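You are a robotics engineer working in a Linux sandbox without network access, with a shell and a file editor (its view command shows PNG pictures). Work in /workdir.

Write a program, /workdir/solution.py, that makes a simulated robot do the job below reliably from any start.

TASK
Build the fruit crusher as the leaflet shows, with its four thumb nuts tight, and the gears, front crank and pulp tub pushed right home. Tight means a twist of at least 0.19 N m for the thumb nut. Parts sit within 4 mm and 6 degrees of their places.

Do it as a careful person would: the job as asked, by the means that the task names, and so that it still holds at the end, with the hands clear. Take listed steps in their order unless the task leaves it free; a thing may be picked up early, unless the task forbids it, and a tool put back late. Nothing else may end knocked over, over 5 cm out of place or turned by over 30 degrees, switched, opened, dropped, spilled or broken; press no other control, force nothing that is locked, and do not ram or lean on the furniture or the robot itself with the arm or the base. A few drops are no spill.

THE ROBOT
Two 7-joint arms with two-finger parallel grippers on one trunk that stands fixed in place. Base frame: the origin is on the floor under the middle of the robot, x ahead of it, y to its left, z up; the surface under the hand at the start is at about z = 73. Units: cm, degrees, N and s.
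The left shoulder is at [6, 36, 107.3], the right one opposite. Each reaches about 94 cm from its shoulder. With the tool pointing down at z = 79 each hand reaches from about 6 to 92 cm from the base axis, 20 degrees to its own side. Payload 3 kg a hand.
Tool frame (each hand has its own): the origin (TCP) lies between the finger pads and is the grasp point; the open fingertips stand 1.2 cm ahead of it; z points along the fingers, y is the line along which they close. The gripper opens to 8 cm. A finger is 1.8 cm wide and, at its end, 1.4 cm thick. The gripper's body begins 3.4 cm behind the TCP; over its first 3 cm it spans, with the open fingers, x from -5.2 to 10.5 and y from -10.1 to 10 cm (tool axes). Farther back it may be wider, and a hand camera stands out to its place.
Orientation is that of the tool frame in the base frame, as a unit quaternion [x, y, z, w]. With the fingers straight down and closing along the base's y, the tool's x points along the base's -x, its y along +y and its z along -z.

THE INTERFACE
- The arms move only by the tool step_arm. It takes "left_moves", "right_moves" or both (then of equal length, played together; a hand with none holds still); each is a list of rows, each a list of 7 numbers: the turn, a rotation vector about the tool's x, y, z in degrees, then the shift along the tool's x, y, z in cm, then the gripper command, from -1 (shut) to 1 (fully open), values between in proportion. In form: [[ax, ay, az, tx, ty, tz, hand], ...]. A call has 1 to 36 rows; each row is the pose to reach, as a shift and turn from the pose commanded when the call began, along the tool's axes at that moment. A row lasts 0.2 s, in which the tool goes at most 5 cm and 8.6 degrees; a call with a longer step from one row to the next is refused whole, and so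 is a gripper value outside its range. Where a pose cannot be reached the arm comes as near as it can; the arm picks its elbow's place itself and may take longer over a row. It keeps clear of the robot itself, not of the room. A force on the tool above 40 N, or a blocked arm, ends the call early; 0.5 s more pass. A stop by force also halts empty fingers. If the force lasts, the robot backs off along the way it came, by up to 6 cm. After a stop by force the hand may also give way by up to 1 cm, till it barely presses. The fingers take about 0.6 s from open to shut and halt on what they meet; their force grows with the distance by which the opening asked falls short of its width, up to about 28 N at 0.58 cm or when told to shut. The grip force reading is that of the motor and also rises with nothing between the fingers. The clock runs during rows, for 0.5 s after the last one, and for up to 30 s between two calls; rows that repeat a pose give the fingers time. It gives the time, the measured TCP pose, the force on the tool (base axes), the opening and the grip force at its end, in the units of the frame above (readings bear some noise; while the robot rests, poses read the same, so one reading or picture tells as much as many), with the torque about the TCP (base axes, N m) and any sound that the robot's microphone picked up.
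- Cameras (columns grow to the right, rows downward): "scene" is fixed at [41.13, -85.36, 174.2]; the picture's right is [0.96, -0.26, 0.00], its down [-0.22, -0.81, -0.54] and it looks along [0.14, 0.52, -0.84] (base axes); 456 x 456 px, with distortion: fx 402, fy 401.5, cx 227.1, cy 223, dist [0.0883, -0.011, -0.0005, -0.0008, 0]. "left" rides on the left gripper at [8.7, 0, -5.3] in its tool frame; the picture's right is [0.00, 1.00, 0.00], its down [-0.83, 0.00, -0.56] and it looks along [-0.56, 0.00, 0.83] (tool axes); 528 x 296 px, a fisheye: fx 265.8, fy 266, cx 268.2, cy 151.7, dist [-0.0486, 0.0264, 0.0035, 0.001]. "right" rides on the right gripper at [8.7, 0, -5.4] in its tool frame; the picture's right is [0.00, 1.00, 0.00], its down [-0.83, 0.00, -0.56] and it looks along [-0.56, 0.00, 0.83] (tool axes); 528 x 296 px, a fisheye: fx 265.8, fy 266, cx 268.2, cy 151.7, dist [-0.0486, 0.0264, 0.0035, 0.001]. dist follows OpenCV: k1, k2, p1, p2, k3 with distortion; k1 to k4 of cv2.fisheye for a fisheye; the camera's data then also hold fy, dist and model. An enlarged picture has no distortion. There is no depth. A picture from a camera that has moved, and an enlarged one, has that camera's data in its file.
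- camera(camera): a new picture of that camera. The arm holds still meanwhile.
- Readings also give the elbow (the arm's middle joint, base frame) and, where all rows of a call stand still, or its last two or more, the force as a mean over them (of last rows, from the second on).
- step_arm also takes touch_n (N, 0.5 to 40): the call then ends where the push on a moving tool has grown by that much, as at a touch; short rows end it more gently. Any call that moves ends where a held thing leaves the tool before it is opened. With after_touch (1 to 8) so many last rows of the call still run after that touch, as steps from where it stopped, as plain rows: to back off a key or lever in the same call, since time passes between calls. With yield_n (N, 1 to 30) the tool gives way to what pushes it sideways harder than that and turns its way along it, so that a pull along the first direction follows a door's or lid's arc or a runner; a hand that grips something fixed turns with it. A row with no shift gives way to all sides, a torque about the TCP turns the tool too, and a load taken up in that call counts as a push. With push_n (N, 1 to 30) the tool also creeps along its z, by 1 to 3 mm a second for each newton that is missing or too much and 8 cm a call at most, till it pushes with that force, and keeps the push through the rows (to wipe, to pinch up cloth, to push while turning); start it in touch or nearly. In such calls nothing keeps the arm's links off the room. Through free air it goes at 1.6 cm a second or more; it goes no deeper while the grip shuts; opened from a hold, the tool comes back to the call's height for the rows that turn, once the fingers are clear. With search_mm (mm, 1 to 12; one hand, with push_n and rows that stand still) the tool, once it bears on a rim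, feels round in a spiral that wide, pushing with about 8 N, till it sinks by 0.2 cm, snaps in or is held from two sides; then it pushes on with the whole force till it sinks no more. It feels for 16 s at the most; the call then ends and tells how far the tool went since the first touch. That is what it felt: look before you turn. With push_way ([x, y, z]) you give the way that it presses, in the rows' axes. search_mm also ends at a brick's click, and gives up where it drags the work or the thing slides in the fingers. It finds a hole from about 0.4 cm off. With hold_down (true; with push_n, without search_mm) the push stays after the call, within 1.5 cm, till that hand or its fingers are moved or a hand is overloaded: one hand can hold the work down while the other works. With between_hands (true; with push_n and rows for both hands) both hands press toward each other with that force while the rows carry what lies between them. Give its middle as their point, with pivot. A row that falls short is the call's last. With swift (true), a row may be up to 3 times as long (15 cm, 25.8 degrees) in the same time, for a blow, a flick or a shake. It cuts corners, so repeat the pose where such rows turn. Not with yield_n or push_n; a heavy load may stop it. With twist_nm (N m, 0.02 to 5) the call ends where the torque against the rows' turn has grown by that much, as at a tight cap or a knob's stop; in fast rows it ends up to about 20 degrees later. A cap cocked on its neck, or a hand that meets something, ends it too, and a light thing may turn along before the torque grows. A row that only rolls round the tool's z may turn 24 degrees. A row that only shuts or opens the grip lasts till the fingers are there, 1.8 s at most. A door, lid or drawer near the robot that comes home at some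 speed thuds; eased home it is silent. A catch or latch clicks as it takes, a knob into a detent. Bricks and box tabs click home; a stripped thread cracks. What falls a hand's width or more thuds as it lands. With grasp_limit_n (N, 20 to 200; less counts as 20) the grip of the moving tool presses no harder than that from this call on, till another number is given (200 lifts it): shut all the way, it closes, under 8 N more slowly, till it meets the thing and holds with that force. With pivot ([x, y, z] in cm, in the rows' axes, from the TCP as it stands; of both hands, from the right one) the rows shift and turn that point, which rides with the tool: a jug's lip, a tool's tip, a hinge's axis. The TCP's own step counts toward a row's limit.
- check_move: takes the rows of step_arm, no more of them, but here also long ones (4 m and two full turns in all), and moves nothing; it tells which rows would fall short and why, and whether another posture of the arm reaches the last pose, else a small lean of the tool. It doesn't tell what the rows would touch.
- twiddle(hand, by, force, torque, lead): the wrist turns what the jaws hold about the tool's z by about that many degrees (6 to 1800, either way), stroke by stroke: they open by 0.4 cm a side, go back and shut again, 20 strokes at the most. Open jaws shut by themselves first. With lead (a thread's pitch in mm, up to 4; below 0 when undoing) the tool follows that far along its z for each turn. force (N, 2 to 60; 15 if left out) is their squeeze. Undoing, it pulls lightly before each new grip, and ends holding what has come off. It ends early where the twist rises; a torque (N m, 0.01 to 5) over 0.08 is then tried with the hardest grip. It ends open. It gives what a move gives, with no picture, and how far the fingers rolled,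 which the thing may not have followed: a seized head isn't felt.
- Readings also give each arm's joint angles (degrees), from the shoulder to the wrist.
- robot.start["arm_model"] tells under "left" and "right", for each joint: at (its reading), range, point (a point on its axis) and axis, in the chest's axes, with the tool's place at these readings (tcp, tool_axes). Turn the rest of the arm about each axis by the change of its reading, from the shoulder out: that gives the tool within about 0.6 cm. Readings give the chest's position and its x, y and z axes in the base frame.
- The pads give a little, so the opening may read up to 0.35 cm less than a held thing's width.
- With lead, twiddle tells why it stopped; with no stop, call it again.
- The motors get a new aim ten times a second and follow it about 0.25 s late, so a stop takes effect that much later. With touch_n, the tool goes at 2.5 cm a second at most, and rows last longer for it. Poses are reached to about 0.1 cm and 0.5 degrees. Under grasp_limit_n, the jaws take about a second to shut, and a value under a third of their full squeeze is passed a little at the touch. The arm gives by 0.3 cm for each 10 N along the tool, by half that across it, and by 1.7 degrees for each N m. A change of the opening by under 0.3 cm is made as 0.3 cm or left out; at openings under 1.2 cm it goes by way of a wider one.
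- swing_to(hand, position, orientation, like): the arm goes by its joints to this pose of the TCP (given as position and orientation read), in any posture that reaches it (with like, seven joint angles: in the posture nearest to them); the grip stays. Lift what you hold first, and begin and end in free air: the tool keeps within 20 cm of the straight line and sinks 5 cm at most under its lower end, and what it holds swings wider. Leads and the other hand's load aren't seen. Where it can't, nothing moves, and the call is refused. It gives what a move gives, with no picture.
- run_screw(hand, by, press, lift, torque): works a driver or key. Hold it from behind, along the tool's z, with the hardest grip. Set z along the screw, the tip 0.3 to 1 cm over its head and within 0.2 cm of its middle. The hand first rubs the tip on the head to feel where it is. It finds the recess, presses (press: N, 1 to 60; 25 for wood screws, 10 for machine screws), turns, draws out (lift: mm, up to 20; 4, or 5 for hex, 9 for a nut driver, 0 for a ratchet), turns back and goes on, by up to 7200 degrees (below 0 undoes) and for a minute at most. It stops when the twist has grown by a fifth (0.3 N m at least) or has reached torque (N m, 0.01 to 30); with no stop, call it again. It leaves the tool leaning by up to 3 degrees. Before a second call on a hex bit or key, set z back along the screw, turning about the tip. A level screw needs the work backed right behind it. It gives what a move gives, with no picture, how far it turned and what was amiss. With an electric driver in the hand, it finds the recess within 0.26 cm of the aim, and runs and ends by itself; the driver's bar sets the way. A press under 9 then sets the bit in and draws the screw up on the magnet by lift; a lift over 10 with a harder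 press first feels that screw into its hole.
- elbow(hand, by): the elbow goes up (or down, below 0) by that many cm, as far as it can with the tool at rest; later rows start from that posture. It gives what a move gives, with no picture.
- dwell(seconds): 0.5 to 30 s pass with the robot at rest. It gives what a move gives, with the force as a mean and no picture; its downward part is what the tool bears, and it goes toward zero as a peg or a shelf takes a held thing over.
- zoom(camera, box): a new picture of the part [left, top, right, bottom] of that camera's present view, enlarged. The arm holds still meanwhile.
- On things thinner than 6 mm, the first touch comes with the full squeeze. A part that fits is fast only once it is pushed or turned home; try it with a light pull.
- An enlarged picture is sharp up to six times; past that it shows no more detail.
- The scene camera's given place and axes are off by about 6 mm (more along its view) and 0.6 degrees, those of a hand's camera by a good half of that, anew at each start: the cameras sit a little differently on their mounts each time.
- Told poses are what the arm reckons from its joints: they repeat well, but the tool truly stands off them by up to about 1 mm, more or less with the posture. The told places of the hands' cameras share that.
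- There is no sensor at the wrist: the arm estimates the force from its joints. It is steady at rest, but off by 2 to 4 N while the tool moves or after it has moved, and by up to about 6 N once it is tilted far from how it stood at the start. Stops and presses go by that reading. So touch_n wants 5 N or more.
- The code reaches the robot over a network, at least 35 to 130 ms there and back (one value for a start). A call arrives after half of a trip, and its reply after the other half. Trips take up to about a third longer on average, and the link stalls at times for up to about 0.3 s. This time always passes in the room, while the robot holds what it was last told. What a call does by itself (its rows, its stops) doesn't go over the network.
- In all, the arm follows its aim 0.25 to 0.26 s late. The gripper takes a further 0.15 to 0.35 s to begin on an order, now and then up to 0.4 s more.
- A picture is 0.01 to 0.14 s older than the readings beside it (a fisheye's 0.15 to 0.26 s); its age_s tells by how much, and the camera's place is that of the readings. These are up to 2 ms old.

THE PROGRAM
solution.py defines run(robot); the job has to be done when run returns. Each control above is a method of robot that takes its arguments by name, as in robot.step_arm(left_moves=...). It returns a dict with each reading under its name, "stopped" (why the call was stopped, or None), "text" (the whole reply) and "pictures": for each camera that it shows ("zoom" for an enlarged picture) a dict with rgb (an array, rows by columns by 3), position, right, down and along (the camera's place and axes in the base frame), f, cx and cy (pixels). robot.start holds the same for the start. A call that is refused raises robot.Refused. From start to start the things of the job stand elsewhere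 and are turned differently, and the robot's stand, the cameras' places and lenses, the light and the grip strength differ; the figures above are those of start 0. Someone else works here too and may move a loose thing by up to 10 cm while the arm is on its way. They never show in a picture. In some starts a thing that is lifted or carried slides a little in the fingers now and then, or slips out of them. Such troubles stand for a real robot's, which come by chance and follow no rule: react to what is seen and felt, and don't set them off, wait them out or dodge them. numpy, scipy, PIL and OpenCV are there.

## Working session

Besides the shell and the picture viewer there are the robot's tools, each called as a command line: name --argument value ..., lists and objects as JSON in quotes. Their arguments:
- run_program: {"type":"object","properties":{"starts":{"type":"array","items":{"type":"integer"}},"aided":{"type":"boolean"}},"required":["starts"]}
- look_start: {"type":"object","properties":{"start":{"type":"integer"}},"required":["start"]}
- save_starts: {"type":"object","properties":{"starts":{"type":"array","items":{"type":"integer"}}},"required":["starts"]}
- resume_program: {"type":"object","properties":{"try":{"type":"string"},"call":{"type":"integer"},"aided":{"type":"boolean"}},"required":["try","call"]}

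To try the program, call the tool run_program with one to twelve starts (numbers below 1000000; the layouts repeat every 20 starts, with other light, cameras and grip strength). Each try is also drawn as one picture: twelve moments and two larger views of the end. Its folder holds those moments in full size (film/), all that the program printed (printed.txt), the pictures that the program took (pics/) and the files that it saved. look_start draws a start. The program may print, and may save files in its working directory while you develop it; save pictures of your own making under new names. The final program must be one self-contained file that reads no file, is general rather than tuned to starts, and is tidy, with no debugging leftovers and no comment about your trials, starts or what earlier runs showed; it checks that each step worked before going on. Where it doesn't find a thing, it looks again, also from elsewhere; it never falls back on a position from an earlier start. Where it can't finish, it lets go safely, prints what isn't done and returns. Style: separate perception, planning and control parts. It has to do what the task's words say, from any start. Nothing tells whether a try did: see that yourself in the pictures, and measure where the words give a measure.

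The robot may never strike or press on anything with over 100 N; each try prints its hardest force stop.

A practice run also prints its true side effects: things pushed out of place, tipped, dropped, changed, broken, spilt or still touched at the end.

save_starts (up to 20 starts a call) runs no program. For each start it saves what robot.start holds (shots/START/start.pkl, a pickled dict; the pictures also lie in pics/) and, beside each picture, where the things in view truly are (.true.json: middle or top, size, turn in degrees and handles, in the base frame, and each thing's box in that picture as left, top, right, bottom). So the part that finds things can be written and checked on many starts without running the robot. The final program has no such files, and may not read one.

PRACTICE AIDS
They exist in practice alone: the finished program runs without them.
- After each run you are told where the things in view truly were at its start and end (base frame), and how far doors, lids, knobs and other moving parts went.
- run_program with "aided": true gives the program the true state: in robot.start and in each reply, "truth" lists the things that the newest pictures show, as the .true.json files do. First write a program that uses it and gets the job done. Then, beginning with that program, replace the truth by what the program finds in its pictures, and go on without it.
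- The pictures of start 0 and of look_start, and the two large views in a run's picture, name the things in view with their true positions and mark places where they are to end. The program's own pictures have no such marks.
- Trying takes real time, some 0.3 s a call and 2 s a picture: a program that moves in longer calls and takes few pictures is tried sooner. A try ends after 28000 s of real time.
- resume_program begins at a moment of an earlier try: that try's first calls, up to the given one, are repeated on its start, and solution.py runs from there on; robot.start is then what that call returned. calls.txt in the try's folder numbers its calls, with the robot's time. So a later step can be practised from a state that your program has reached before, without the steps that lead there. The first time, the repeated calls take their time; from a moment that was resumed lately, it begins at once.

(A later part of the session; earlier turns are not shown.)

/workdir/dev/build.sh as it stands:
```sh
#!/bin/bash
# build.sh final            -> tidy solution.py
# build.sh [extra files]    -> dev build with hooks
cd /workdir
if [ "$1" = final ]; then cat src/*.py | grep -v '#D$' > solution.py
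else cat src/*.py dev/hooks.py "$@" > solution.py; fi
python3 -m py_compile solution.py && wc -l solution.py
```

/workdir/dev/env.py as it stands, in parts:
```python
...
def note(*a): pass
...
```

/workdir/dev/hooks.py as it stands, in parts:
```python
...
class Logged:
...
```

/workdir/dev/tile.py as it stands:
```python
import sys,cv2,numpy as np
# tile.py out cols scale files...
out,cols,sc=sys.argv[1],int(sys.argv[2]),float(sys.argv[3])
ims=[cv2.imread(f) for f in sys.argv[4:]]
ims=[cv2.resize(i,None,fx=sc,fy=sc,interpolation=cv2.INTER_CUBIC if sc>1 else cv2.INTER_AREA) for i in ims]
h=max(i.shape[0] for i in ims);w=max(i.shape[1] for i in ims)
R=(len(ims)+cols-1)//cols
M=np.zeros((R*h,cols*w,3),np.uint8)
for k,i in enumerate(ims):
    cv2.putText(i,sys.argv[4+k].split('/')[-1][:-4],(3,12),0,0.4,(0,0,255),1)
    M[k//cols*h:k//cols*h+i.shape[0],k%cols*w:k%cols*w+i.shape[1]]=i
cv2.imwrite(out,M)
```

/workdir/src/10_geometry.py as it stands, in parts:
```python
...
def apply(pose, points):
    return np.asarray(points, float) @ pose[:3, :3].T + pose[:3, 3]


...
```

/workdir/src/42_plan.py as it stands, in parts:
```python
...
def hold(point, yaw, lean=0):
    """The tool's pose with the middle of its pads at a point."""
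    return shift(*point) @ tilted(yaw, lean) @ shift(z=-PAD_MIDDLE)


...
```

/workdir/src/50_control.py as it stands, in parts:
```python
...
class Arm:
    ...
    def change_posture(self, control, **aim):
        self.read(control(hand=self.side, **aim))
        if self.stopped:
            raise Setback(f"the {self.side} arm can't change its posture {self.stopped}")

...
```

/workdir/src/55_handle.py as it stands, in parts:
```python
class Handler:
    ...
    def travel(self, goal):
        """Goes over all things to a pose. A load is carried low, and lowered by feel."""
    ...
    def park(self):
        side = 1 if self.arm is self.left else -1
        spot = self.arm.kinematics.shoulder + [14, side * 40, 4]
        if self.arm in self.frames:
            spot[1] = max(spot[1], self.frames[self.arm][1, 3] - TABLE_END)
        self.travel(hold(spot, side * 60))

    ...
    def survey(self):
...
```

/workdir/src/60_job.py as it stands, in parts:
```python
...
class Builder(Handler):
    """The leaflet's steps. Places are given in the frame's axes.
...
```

```bash
cd /workdir; for p in 054_start286:277 054_start290:303 050_start270:269 050_start275:312; do r=${p%:*}; c=${p#*:}; echo $r; awk -v c=$c '$1>c-14 && $1<c+12 {printf "%s:%s:%s ", $1,$2,substr($4,1,5)}' runs/$r/calls.txt; echo; done; cat > solution.py <<'EOF'
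def run(robot):
    print(robot.start["text"])
    robot.camera(camera="scene")
    robot.camera(camera="left")
    robot.camera(camera="right")
    print(robot.dwell(seconds=1)["text"])
EOF
```

```text
054_start286
264:501.7:step_ 265:503.5:step_ 266:504.8:step_ 267:507.0:step_ 268:508.1:dwell 269:508.3:zoom 270:513.1:step_ 271:516.8:step_ 272:520.1:step_ 273:523.1:step_ 274:524.3:dwell 275:524.4:zoom 276:526.3:step_ 277:529.2:step_ 278:530.8:dwell 279:533.1:step_ 280:550.6:step_ 281:554.2:step_ 282:555.4:dwell 283:555.7:zoom 284:557.5:step_ 285:560.2:step_ 286:561.4:step_ 287:563.5:step_ 288:564.6:dwell 
054_start290
290:527.4:zoom 291:538.3:step_ 292:542.7:step_ 293:544.0:step_ 294:546.2:step_ 295:547.4:step_ 296:549.5:step_ 297:550.6:dwell 298:550.7:zoom 299:582.4:step_ 300:583.5:dwell 301:583.6:zoom 302:585.2:step_ 303:587.5:step_ 304:589.1:dwell 305:591.2:step_ 306:614.5:step_ 307:615.5:dwell 308:615.6:zoom 309:617.4:dwell 310:619.6:step_ 311:622.4:step_ 312:623.5:dwell 313:623.6:zoom 314:627.2:step_ 
050_start270
256:465.5:zoom 257:467.2:step_ 258:469.6:step_ 259:471.4:step_ 260:472.6:step_ 261:474.8:step_ 262:475.8:dwell 263:475.9:zoom 264:481.3:step_ 265:484.5:step_ 266:486.2:elbow 267:490.1:step_ 268:493.8:step_ 269:497.0:step_ 270:498.6:dwell 271:500.7:step_ 272:506.0:step_ 273:509.8:step_ 274:511.0:elbow 275:514.6:step_ 276:518.0:step_ 277:521.2:step_ 278:524.1:step_ 279:525.1:step_ 280:527.3:step_ 
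050_start275
299:575.7:step_ 300:577.0:elbow 301:578.1:dwell 302:578.2:zoom 303:579.8:step_ 304:582.5:step_ 305:583.7:step_ 306:585.7:step_ 307:586.8:dwell 308:586.9:zoom 309:592.3:step_ 310:596.9:step_ 311:598.7:step_ 312:599.6:step_ 313:601.2:dwell 314:602.0:step_ 315:606.5:step_ 316:611.0:step_ 317:618.8:step_ 318:621.1:elbow 319:624.5:step_ 320:625.7:step_ 321:628.0:step_ 322:629.1:dwell 323:629.2:zoom 
```

resume_program --try "054_start290" --call 303 --aided true

```text
start 290: the program ran to its end; ended at 589 s after 4 calls; force stops 0; side effects: gr keeper is still touched; picture: runs/056_start290/film.png
truly, at the start (base frame, cm): bearing block middle [45.8, 46.9, 74.3], turned 55.0 degrees; bearing block middle [51.2, 28.9, 74.3], turned 49.0 degrees; bearing block middle [44.4, 31.7, 74.3], turned -9.0 degrees; bearing block middle [38.2, 10.9, 74.3], turned 81.0 degrees; fluted roller middle [52.5, -34.7, 76.6], turned 8.0 degrees; gear middle [37.3, -40.6, 77.1], turned -2.0 degrees; keeper bar middle [34.4, -11.7, 73.5], turned -1.0 degrees; fluted roller middle [60.8, -33.5, 76.6], turned -172.0 degrees; gear middle [37.2, -46.0, 77.1], turned -2.0 degrees; keeper bar middle [40.5, -7.8, 73.5], turned -166.0 degrees; crank middle [40.4, -28.6, 74.1], turned -17.0 degrees; hopper middle [67.7, 35.2, 76.9], turned -120.0 degrees; pulp tub middle [53.6, 17.6, 75.5], turned -96.0 degrees; thumb nut middle [32.7, 37.1, 74.6], turned -94.0 degrees; thumb nut middle [38.4, 29.0, 74.6], turned -21.0 degrees; thumb nut middle [41.4, 23.8, 74.6], turned -146.0 degrees
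truly, at the end (base frame, cm): bearing block middle [57.6, -10.7, 84.2], turned 90.0 degrees; bearing block middle [52.4, -10.7, 84.2], turned 90.0 degrees; fluted roller middle [52.4, -6.6, 84.5], turned 0.0 degrees; gear middle [37.3, -40.6, 77.1], turned -2.0 degrees; keeper bar middle [55.0, 0.6, 86.0], turned -90.0 degrees; fluted roller middle [57.7, -6.6, 84.5], turned 0.0 degrees; gear middle [37.2, -46.0, 77.1], turned -2.0 degrees; keeper bar middle [40.0, 0.4, 73.5], turned -166.0 degrees; crank middle [40.4, -28.6, 74.1], turned -17.0 degrees; hopper middle [67.7, 35.2, 76.9], turned -120.0 degrees; pulp tub middle [53.6, 17.6, 75.5], turned -96.0 degrees; thumb nut middle [32.7, 37.1, 74.6], turned -94.0 degrees; thumb nut middle [38.4, 29.0, 74.6], turned -21.0 degrees; thumb nut middle [41.4, 23.8, 74.6], turned -146.0 degrees; roller rest middle [56.6, -32.9, 74.9], turned -82.0 degrees; gear rest middle [37.2, -43.3, 74.3], turned -92.0 degrees
time: 587.5
left_position: [20.11, 76.07, 111.68]
left_orientation: [-0.497, 0.868, 0.001, 0.003]
left_force: [0.2, -1.1, -0.1]
left_moment: [0.39, -0.16, 0.32]
left_gripper_width: 3.29
left_grasp_force: 0.1
left_joint angles: [-40.8, -26.4, -26.4, 135.9, -12.2, 68.3, -0.6]
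left_elbow: [-1.99, 33.89, 138.92]
right_position: [38.3, 1.02, 75.49]
right_orientation: [0.736, -0.575, 0.281, 0.222]
right_force: [-0.9, -0.8, 3.6]
right_moment: [0.44, 0.08, 0.06]
right_gripper_width: 2.89
right_grasp_force: 0.0
right_joint angles: [55.8, 39.5, 2.4, 112.7, -33.7, 64.6, -21.1]
right_elbow: [20.6, -13.9, 126.5]
right joints allow a turn about the tool's z of: [200.0, -200.0]
chest position: [0.0, -0.0, 107.29]
chest axes: [[1.0, 0.0, 0.0], [0.0, 1.0, 0.0], [0.0, 0.0, 1.0]]
stopped in row 9 (right hand): the force on the tool changed by as much as was asked; the commanded pose now lies on the row's line, as far along as the tool got
time: 589.3
left_position: [20.11, 76.07, 111.68]
left_orientation: [-0.497, 0.868, 0.001, 0.003]
left_force: [0.2, -1.2, -0.1]
left_mean force: [0.2, -1.13, -0.12]
left_moment: [0.4, -0.18, 0.3]
left_gripper_width: 3.29
left_grasp_force: 0.1
left_joint angles: [-40.8, -26.4, -26.4, 135.9, -12.2, 68.3, -0.6]
left_elbow: [-1.99, 33.89, 138.92]
right_position: [38.29, 1.04, 75.49]
right_orientation: [0.736, -0.575, 0.281, 0.222]
right_force: [-0.9, -0.7, 3.1]
right_mean force: [-0.77, -0.72, 3.24]
right_moment: [0.46, 0.09, 0.08]
right_gripper_width: 2.89
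right_grasp_force: 0.0
right_joint angles: [55.7, 39.5, 2.4, 112.7, -33.7, 64.7, -21.1]
right_elbow: [20.6, -13.9, 126.4]
chest position: [0.0, -0.0, 107.29]
chest axes: [[1.0, 0.0, 0.0], [0.0, 1.0, 0.0], [0.0, 0.0, 1.0]]
```

```bash
cd /workdir && python3 - <<'EOF'
import glob
for r,cs in (('054_start290',(301,308)),('054_start286',(275,283))):
    calls=[l.split() for l in open(f'runs/{r}/calls.txt')]
    z=[int(c[0]) for c in calls if c[3]=='zoom']
    files=sorted(glob.glob(f'runs/{r}/pics/*_zoom.png'),key=lambda f:int(f.split('/')[-1].split('_')[0]))
    print(r,len(z),len(files),[files[z.index(c)] for c in cs])
    open('/tmp/fl','a' if '286' in r else 'w').write(' '.join(files[z.index(c)] for c in cs)+' ')
EOF
python3 dev/tile.py /tmp/a.png 3 0.9 $(cat /tmp/fl) runs/056_start290/pics/*right.png
```

```text
054_start290 159 159 ['runs/054_start290/pics/341_zoom.png', 'runs/054_start290/pics/349_zoom.png']
054_start286 157 157 ['runs/054_start286/pics/316_zoom.png', 'runs/054_start286/pics/325_zoom.png']
```

View /tmp/a.png

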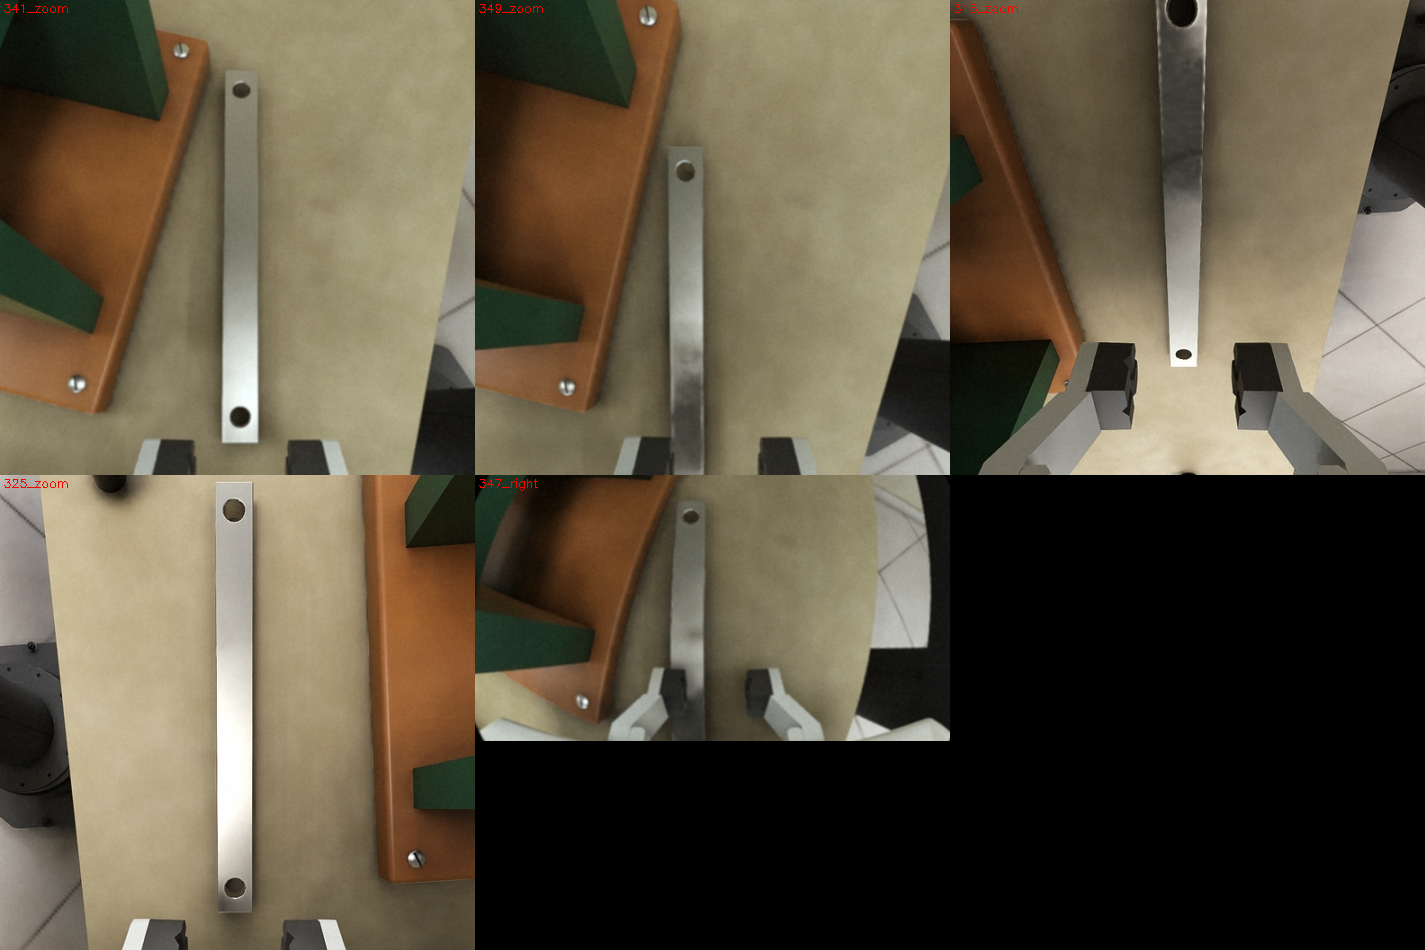

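```bash
cd /workdir && cat > dev/x_flip.py <<'EOF'

def run(robot):
    robot = Logged(robot); b = Builder(robot)
    b.survey()
    for arm, other in ((b.right, b.left), (b.left, b.right)):
        for like in ([136,30,-143,136,19,70,-27], [-112,30,102,141,-9,55,32], [-150,60,122,135,-45,90,37]):
            for parked in (True, False):
                try:
                    note('=====', arm.side, like, parked)
                    b.use(arm)
                    b.travel(hold(arm.kinematics.shoulder + [41, 0, 8], 0))
                    arm.change_posture(robot.swing_to, position=arm.tool[:3, 3].tolist(), orientation=Rotation.from_matrix(arm.tool[:3, :3]).as_quat().tolist(), like=like)
                    f = arm.flipped
                    if parked:
                        b.park(); f = f, arm.flipped; b.arm = other; b.use(arm)
                    else:
                        b.travel(hold(apply(b.scene.frame, [0, 0, 25]), 0)); f = f, arm.flipped; b.use(other)
                    print(arm.side, like[0], parked, f, '->', arm.flipped, arm.joints.round())
                except (Setback, robot.Refused) as e:
                    print(arm.side, like[0], parked, 'TROUBLE', e)
    b.park()
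EOF
dev/build.sh dev/x_flip.py
```

```text
2632 solution.py
```

run_program --starts '[289,292,278]' --aided true

```text
start 289: the program ran to its end; ended at 424 s after 182 calls; force stops 0; side effects: none; picture: runs/057_start289/film.png
truly, at the start (base frame, cm): bearing block middle [51.4, 19.3, 74.3], turned -52.0 degrees; bearing block middle [47.3, 45.9, 74.3], turned 57.0 degrees; bearing block middle [32.6, 40.1, 74.3], turned -47.0 degrees; bearing block middle [33.6, -12.9, 74.3], turned -15.0 degrees; fluted roller middle [54.9, -35.1, 76.6], turned -14.0 degrees; gear middle [36.9, -41.8, 77.1], turned -10.0 degrees; keeper bar middle [31.3, 1.7, 73.5], turned -6.0 degrees; fluted roller middle [63.0, -37.2, 76.6], turned 166.0 degrees; gear middle [35.9, -47.1, 77.1], turned -10.0 degrees; keeper bar middle [50.5, -18.9, 73.5], turned 72.0 degrees; crank middle [38.7, -30.8, 74.1], turned 4.0 degrees; hopper middle [62.5, 37.8, 76.9], turned 41.0 degrees; pulp tub middle [67.5, 16.9, 75.5], turned -90.0 degrees; thumb nut middle [38.3, 39.1, 74.6], turned -91.0 degrees; thumb nut middle [41.2, 15.7, 74.6], turned 169.0 degrees; thumb nut middle [47.3, 12.1, 74.6], turned -99.0 degrees
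truly, at the end (base frame, cm): bearing block middle [51.4, 19.3, 74.3], turned -52.0 degrees; bearing block middle [47.3, 45.9, 74.3], turned 57.0 degrees; bearing block middle [32.6, 40.1, 74.3], turned -47.0 degrees; bearing block middle [33.6, -12.9, 74.3], turned -15.0 degrees; fluted roller middle [54.9, -35.1, 76.6], turned -14.0 degrees; gear middle [36.9, -41.8, 77.1], turned -10.0 degrees; keeper bar middle [31.3, 1.7, 73.5], turned -6.0 degrees; fluted roller middle [63.0, -37.2, 76.6], turned 166.0 degrees; gear middle [35.9, -47.1, 77.1], turned -10.0 degrees; keeper bar middle [50.5, -18.9, 73.5], turned 72.0 degrees; crank middle [38.7, -30.8, 74.1], turned 4.0 degrees; hopper middle [62.5, 37.8, 76.9], turned 41.0 degrees; pulp tub middle [67.5, 16.9, 75.5], turned -90.0 degrees; thumb nut middle [38.3, 39.1, 74.6], turned -91.0 degrees; thumb nut middle [41.2, 15.7, 74.6], turned 169.0 degrees; thumb nut middle [47.3, 12.1, 74.6], turned -99.0 degrees
right 136 True (np.True_, np.True_) -> False [  0. -27.  -0. 133.  -0.  74.   0.]
right 136 False (np.True_, np.False_) -> False [-40. -29. -27. 138. -13.  69.   2.]
right -112 True (np.True_, np.True_) -> False [ -0. -27.   0. 133.   0.  74.  -0.]
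right -112 False (np.True_, np.False_) -> False [-55. -26. -14. 137.  -7.  68.  -4.]
right -150 True (np.True_, np.True_) -> False [ -0. -27.   0. 134.   0.  74.  -0.]
right -150 False (np.True_, np.True_) -> False [-45. -27. -23. 138. -11.  68.  -1.]
left 136 True (np.True_, np.True_) -> False [  0. -27.  -0. 134.   0.  73.   0.]
left 136 False (np.True_, np.True_) -> False [-45. -26. -23. 136. -10.  68.  -2.]
left -112 True (np.True_, np.True_) -> False [ -0. -27.   0. 133.   0.  74.   0.]
left -112 False (np.True_, np.False_) -> False [-51. -25. -17. 136.  -8.  68.  -4.]
left -150 True (np.True_, np.True_) -> False [ -0. -27.   0. 133.   0.  74.   0.]
left -150 False (np.True_, np.True_) -> False [-44. -25. -24. 136. -10.  68.  -2.]

start 292: the program ran to its end; ended at 446 s after 187 calls; force stops 0; side effects: none; picture: runs/057_start292/film.png
truly, at the start (base frame, cm): bearing block middle [33.9, 26.7, 74.3], turned 3.0 degrees; bearing block middle [40.6, 38.3, 74.3], turned 12.0 degrees; bearing block middle [63.7, 2.9, 74.3], turned 171.0 degrees; bearing block middle [62.2, -9.2, 74.3], turned 88.0 degrees; fluted roller middle [42.8, -37.8, 76.6], turned 5.0 degrees; gear middle [30.0, -42.5, 77.1], turned 19.0 degrees; keeper bar middle [47.1, -21.1, 73.5], turned -93.0 degrees; fluted roller middle [51.2, -37.0, 76.6], turned -175.0 degrees; gear middle [31.7, -47.6, 77.1], turned 19.0 degrees; keeper bar middle [26.6, -3.5, 73.5], turned 7.0 degrees; crank middle [30.0, -24.8, 74.1], turned -15.0 degrees; hopper middle [54.7, 36.3, 76.9], turned -122.0 degrees; pulp tub middle [41.7, 14.4, 75.5], turned -66.0 degrees; thumb nut middle [34.7, 38.5, 74.6], turned -106.0 degrees; thumb nut middle [27.1, 27.8, 74.6], turned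 -147.0 degrees; thumb nut middle [26.5, 19.5, 74.6], turned -69.0 degrees
truly, at the end (base frame, cm): bearing block middle [33.9, 26.7, 74.3], turned 3.0 degrees; bearing block middle [40.6, 38.3, 74.3], turned 12.0 degrees; bearing block middle [63.7, 2.9, 74.3], turned 171.0 degrees; bearing block middle [62.2, -9.2, 74.3], turned 88.0 degrees; fluted roller middle [42.8, -37.8, 76.6], turned 5.0 degrees; gear middle [30.0, -42.5, 77.1], turned 19.0 degrees; keeper bar middle [47.1, -21.1, 73.5], turned -93.0 degrees; fluted roller middle [51.2, -37.0, 76.6], turned -175.0 degrees; gear middle [31.7, -47.6, 77.1], turned 19.0 degrees; keeper bar middle [26.6, -3.5, 73.5], turned 7.0 degrees; crank middle [30.0, -24.8, 74.1], turned -15.0 degrees; hopper middle [54.7, 36.3, 76.9], turned -122.0 degrees; pulp tub middle [41.7, 14.4, 75.5], turned -66.0 degrees; thumb nut middle [34.7, 38.5, 74.6], turned -106.0 degrees; thumb nut middle [27.1, 27.8, 74.6], turned -147.0 degrees; thumb nut middle [26.5, 19.5, 74.6], turned -69.0 degrees
right 136 True (np.True_, np.True_) -> False [  0. -27.  -0. 133.   0.  74.   0.]
right 136 False (np.True_, np.True_) -> False [-44. -28. -23. 138. -11.  68.  -0.]
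right -112 True (np.True_, np.True_) -> False [  0. -27.   0. 133.   0.  74.   0.]
right -112 False (np.True_, np.True_) -> False [-45. -28. -22. 138. -11.  69.  -1.]
right -150 True (np.True_, np.True_) -> False [ -0. -27.   0. 133.   0.  74.  -1.]
right -150 False (np.True_, np.True_) -> False [-45. -28. -23. 138. -11.  68.  -1.]
left 136 True (np.True_, np.True_) -> False [ -0. -27.   0. 133.   0.  74.  -0.]
left 136 False (np.True_, np.False_) -> False [-38. -27. -28. 136. -14.  68.   1.]
left -112 True (np.True_, np.True_) -> False [ -0. -27.   0. 133.  -0.  74.   0.]
left -112 False (np.True_, np.False_) -> False [-37. -27. -30. 136. -14.  69.   1.]
left -150 True (np.True_, np.True_) -> False [ -1. -26.   0. 133.   0.  74.   0.]
left -150 False (np.True_, np.True_) -> False [-44. -26. -23. 136. -11.  69.  -2.]

start 278: the program ran to its end; ended at 448 s after 186 calls; force stops 0; side effects: none; picture: runs/057_start278/film.png
truly, at the start (base frame, cm): bearing block middle [28.3, 25.8, 74.3], turned 114.0 degrees; bearing block middle [23.3, 20.0, 74.3], turned -57.0 degrees; bearing block middle [41.3, 20.3, 74.3], turned -174.0 degrees; bearing block middle [60.1, -13.1, 74.3], turned -67.0 degrees; fluted roller middle [45.0, -51.4, 76.6], turned -18.0 degrees; gear middle [25.7, -59.2, 77.1], turned 1.0 degrees; keeper bar middle [24.3, -22.6, 73.5], turned 5.0 degrees; fluted roller middle [52.9, -54.0, 76.6], turned 162.0 degrees; gear middle [25.8, -64.6, 77.1], turned 1.0 degrees; keeper bar middle [29.8, -26.3, 73.5], turned -1.0 degrees; crank middle [31.4, -46.4, 74.1], turned -13.0 degrees; hopper middle [54.5, 18.8, 76.9], turned -13.0 degrees; pulp tub middle [48.9, -3.0, 75.5], turned -72.0 degrees; thumb nut middle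 [34.4, 13.0, 74.6], turned -64.0 degrees; thumb nut middle [25.8, 9.5, 74.6], turned -88.0 degrees; thumb nut middle [32.7, -9.2, 74.6], turned -85.0 degrees
truly, at the end (base frame, cm): bearing block middle [28.3, 25.8, 74.3], turned 114.0 degrees; bearing block middle [41.3, 20.3, 74.3], turned -174.0 degrees; bearing block middle [60.1, -13.1, 74.3], turned -67.0 degrees; fluted roller middle [45.0, -51.4, 76.6], turned -18.0 degrees; gear middle [25.7, -59.2, 77.1], turned 1.0 degrees; keeper bar middle [24.3, -22.6, 73.5], turned 5.0 degrees; fluted roller middle [52.9, -54.0, 76.6], turned 162.0 degrees; gear middle [25.8, -64.6, 77.1], turned 1.0 degrees; keeper bar middle [29.8, -26.3, 73.5], turned -1.0 degrees; crank middle [31.4, -46.4, 74.1], turned -13.0 degrees; hopper middle [54.5, 18.8, 76.9], turned -13.0 degrees; pulp tub middle [48.9, -3.0, 75.5], turned -72.0 degrees; thumb nut middle [34.4, 13.0, 74.6], turned -64.0 degrees; thumb nut middle [32.7, -9.2, 74.6], turned -85.0 degrees; thumb nut middle [35.1, 4.1, 74.6], turned 166.0 degrees; gear rest middle [25.7, -61.9, 74.3], turned -89.0 degrees
right 136 True (np.True_, np.True_) -> False [  0. -27.  -0. 133.   0.  74.  -0.]
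right 136 False (np.True_, np.True_) -> False [-44. -26. -23. 136. -11.  68.  -1.]
right -112 True (np.True_, np.True_) -> False [ -0. -27.   0. 133.   0.  74.  -0.]
right -112 False (np.True_, np.True_) -> False [-44. -26. -24. 136. -10.  68.  -2.]
right -150 True (np.True_, np.True_) -> False [ -0. -27.   0. 133.   0.  74.   0.]
right -150 False (np.True_, np.True_) -> False [-45. -26. -23. 136. -11.  68.  -2.]
left 136 True (np.True_, np.True_) -> False [  0. -27.  -0. 134.  -0.  73.   0.]
left 136 False (np.True_, np.False_) -> False [-41. -27. -26. 136. -12.  68.  -0.]
left -112 True (np.True_, np.True_) -> False [ -0. -27.   0. 133.  -0.  74.  -0.]
left -112 False (np.True_, np.False_) -> False [-39. -27. -28. 136. -13.  69.   1.]
left -150 True (np.True_, np.True_) -> False [ -1. -27.   1. 133.  -0.  73.   0.]
left -150 False (np.True_, np.True_) -> False [-44. -25. -23. 136. -10.  68.  -2.]
```

```bash
cd /workdir; grep -a -c -i -E "leant|blocked|REFUSED" runs/057_*/log.txt; grep -a -h "    T " runs/057_*/log.txt | sed -E 's/^\[[^]]*\] +T //; s/[0-9.]+/N/g' | sort | uniq -c | sort -rn | head; dev/build.sh final && cp solution.py dev/final_4.py && diff dev/final_3.py dev/final_4.py; grep -n -E "note\(|show\(|#D|keep_view" solution.py; awk 'length>104' solution.py | wc -l
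```

```text
runs/057_start278/log.txt:0
runs/057_start289/log.txt:0
runs/057_start292/log.txt:0
     51 left hand out of reach, approached as far as the arm can: row N
     45 right hand out of reach, approached as far as the arm can: row N
2540 solution.py
1211a1212
> TABLE_END = 70  # How far the table runs to the right of the frame. Beyond it stands a wall.
1794a1796,1800
>     def change_posture(self, control, **aim):
>         self.read(control(hand=self.side, **aim))
>         if self.stopped:
>             raise Setback(f"the {self.side} arm can't change its posture {self.stopped}")
> 
1796c1802
<         self.read(self.robot.elbow(hand=self.side, by=30))
---
>         self.change_posture(self.robot.elbow, by=30)
1800,1803c1806,1808
<         self.read(self.robot.swing_to(
<             hand=self.side, position=self.tool[:3, 3].tolist(),
<             orientation=Rotation.from_matrix(self.tool[:3, :3]).as_quat().tolist(),
<             like=self.kinematics.solve([self.tool])[0][0].tolist()))
---
>         self.change_posture(self.robot.swing_to, position=self.tool[:3, 3].tolist(),
>                             orientation=Rotation.from_matrix(self.tool[:3, :3]).as_quat().tolist(),
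>                             like=self.kinematics.solve([self.tool])[0][0].tolist())
1858,1859c1863,1871
<         self.travel(hold(self.arm.kinematics.shoulder + [14, side * 40, 4], side * 60))
<         if self.arm.flipped or abs(self.arm.joints[2]) > 40:
---
>         spot = self.arm.kinematics.shoulder + [14, side * 40, 4]
>         if self.arm in self.frames:
>             spot[1] = max(spot[1], self.frames[self.arm][1, 3] - TABLE_END)
>         self.travel(hold(spot, side * 60))
> 
>     def unwind(self):
>         """Turns a flipped shoulder back. The hand swings wide, so that is done high over the table."""
>         if self.arm.flipped:
>             self.travel(hold(self.arm.kinematics.shoulder + [41, 0, 8], 0))
1863c1875,1876
<         if arm is not self.arm or arm.flipped:
---
>         if arm is not self.arm:
>             self.unwind()
1867a1881
>         self.unwind()
0
```

```bash
cd /workdir && cat dev/dry.sh; timeout 560 dev/dry.sh 2>&1 | tail -30 | cut -c1-200
```

```text
#!/bin/bash
# dry.sh : dry run of all 20 layouts, flags only
cd /workdir
(python3 dev/fake.py 0 1 2 3 4 5 6 7 8 9 > /tmp/d1.txt 2>&1 & python3 dev/fake.py 10 11 12 13 14 15 16 17 18 19 > /tmp/d2.txt 2>&1; wait); cat /tmp/d1.txt /tmp/d2.txt | python3 -c "
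import sys,re
for l in sys.stdin:
    w=re.split(r' (?=[a-z]{3}:)',l.strip()); print(w[0],*[x for x in w[1:] if '[' in x or 'FAIL' in x],end=' | ')"
0 37s | 1 22s | 2 44s | 3 31s | 4 37s | 5 39s | 6 35s | 7 42s dow:[hit -0.1@0/8] | 8 25s | 9 32s | 10 60s | 11 49s | 12 44s gea:R4.3~,[unreach 1/11],[jump j3 67],[unreach 3/7],[jump j3 68],[unreach 1/
```

```bash
cd /workdir; cmp solution.py dev/final_4.py && echo "solution = final_4"; cat /tmp/d1.txt /tmp/d2.txt | wc -l; grep -c FAIL /tmp/d1.txt /tmp/d2.txt; cat /tmp/d1.txt /tmp/d2.txt | python3 -c "
import sys,re
for l in sys.stdin:
    w=re.split(r' (?=[a-z]{3}:)',l.strip()); print(w[0],*[x[:160] for x in w[1:] if '[' in x or 'FAIL' in x])"; pgrep -fa fake.py; ls runs | tail -4
```

```text
solution = final_4
20
/tmp/d1.txt:0
/tmp/d2.txt:0
0 37s
1 22s
2 44s
3 31s
4 37s
5 39s
6 35s
7 42s dow:[hit -0.1@0/8]
8 25s
9 32s
10 60s
11 49s
12 44s gea:R4.3~,[unreach 1/11],[jump j3 67],[unreach 3/7],[jump j3 68],[unreach 1/18],R2.2,sR1.3 dow:[hit -0.1@0/8]
13 30s bar:R10.0,[jump j5 77],[jump j5 66]
14 42s
15 40s bar:R0.7>,R4.4~,[unreach 4/15],[jump j5 82],[jump j5 68],R-0.9
16 33s
17 44s
18 42s bar:L0.9>,sL0.9,L5.9,[det 5 0] tub:L1.9,[det 0 7],sL1.6
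19 20s
056_start290
057_start278
057_start289
057_start292
```

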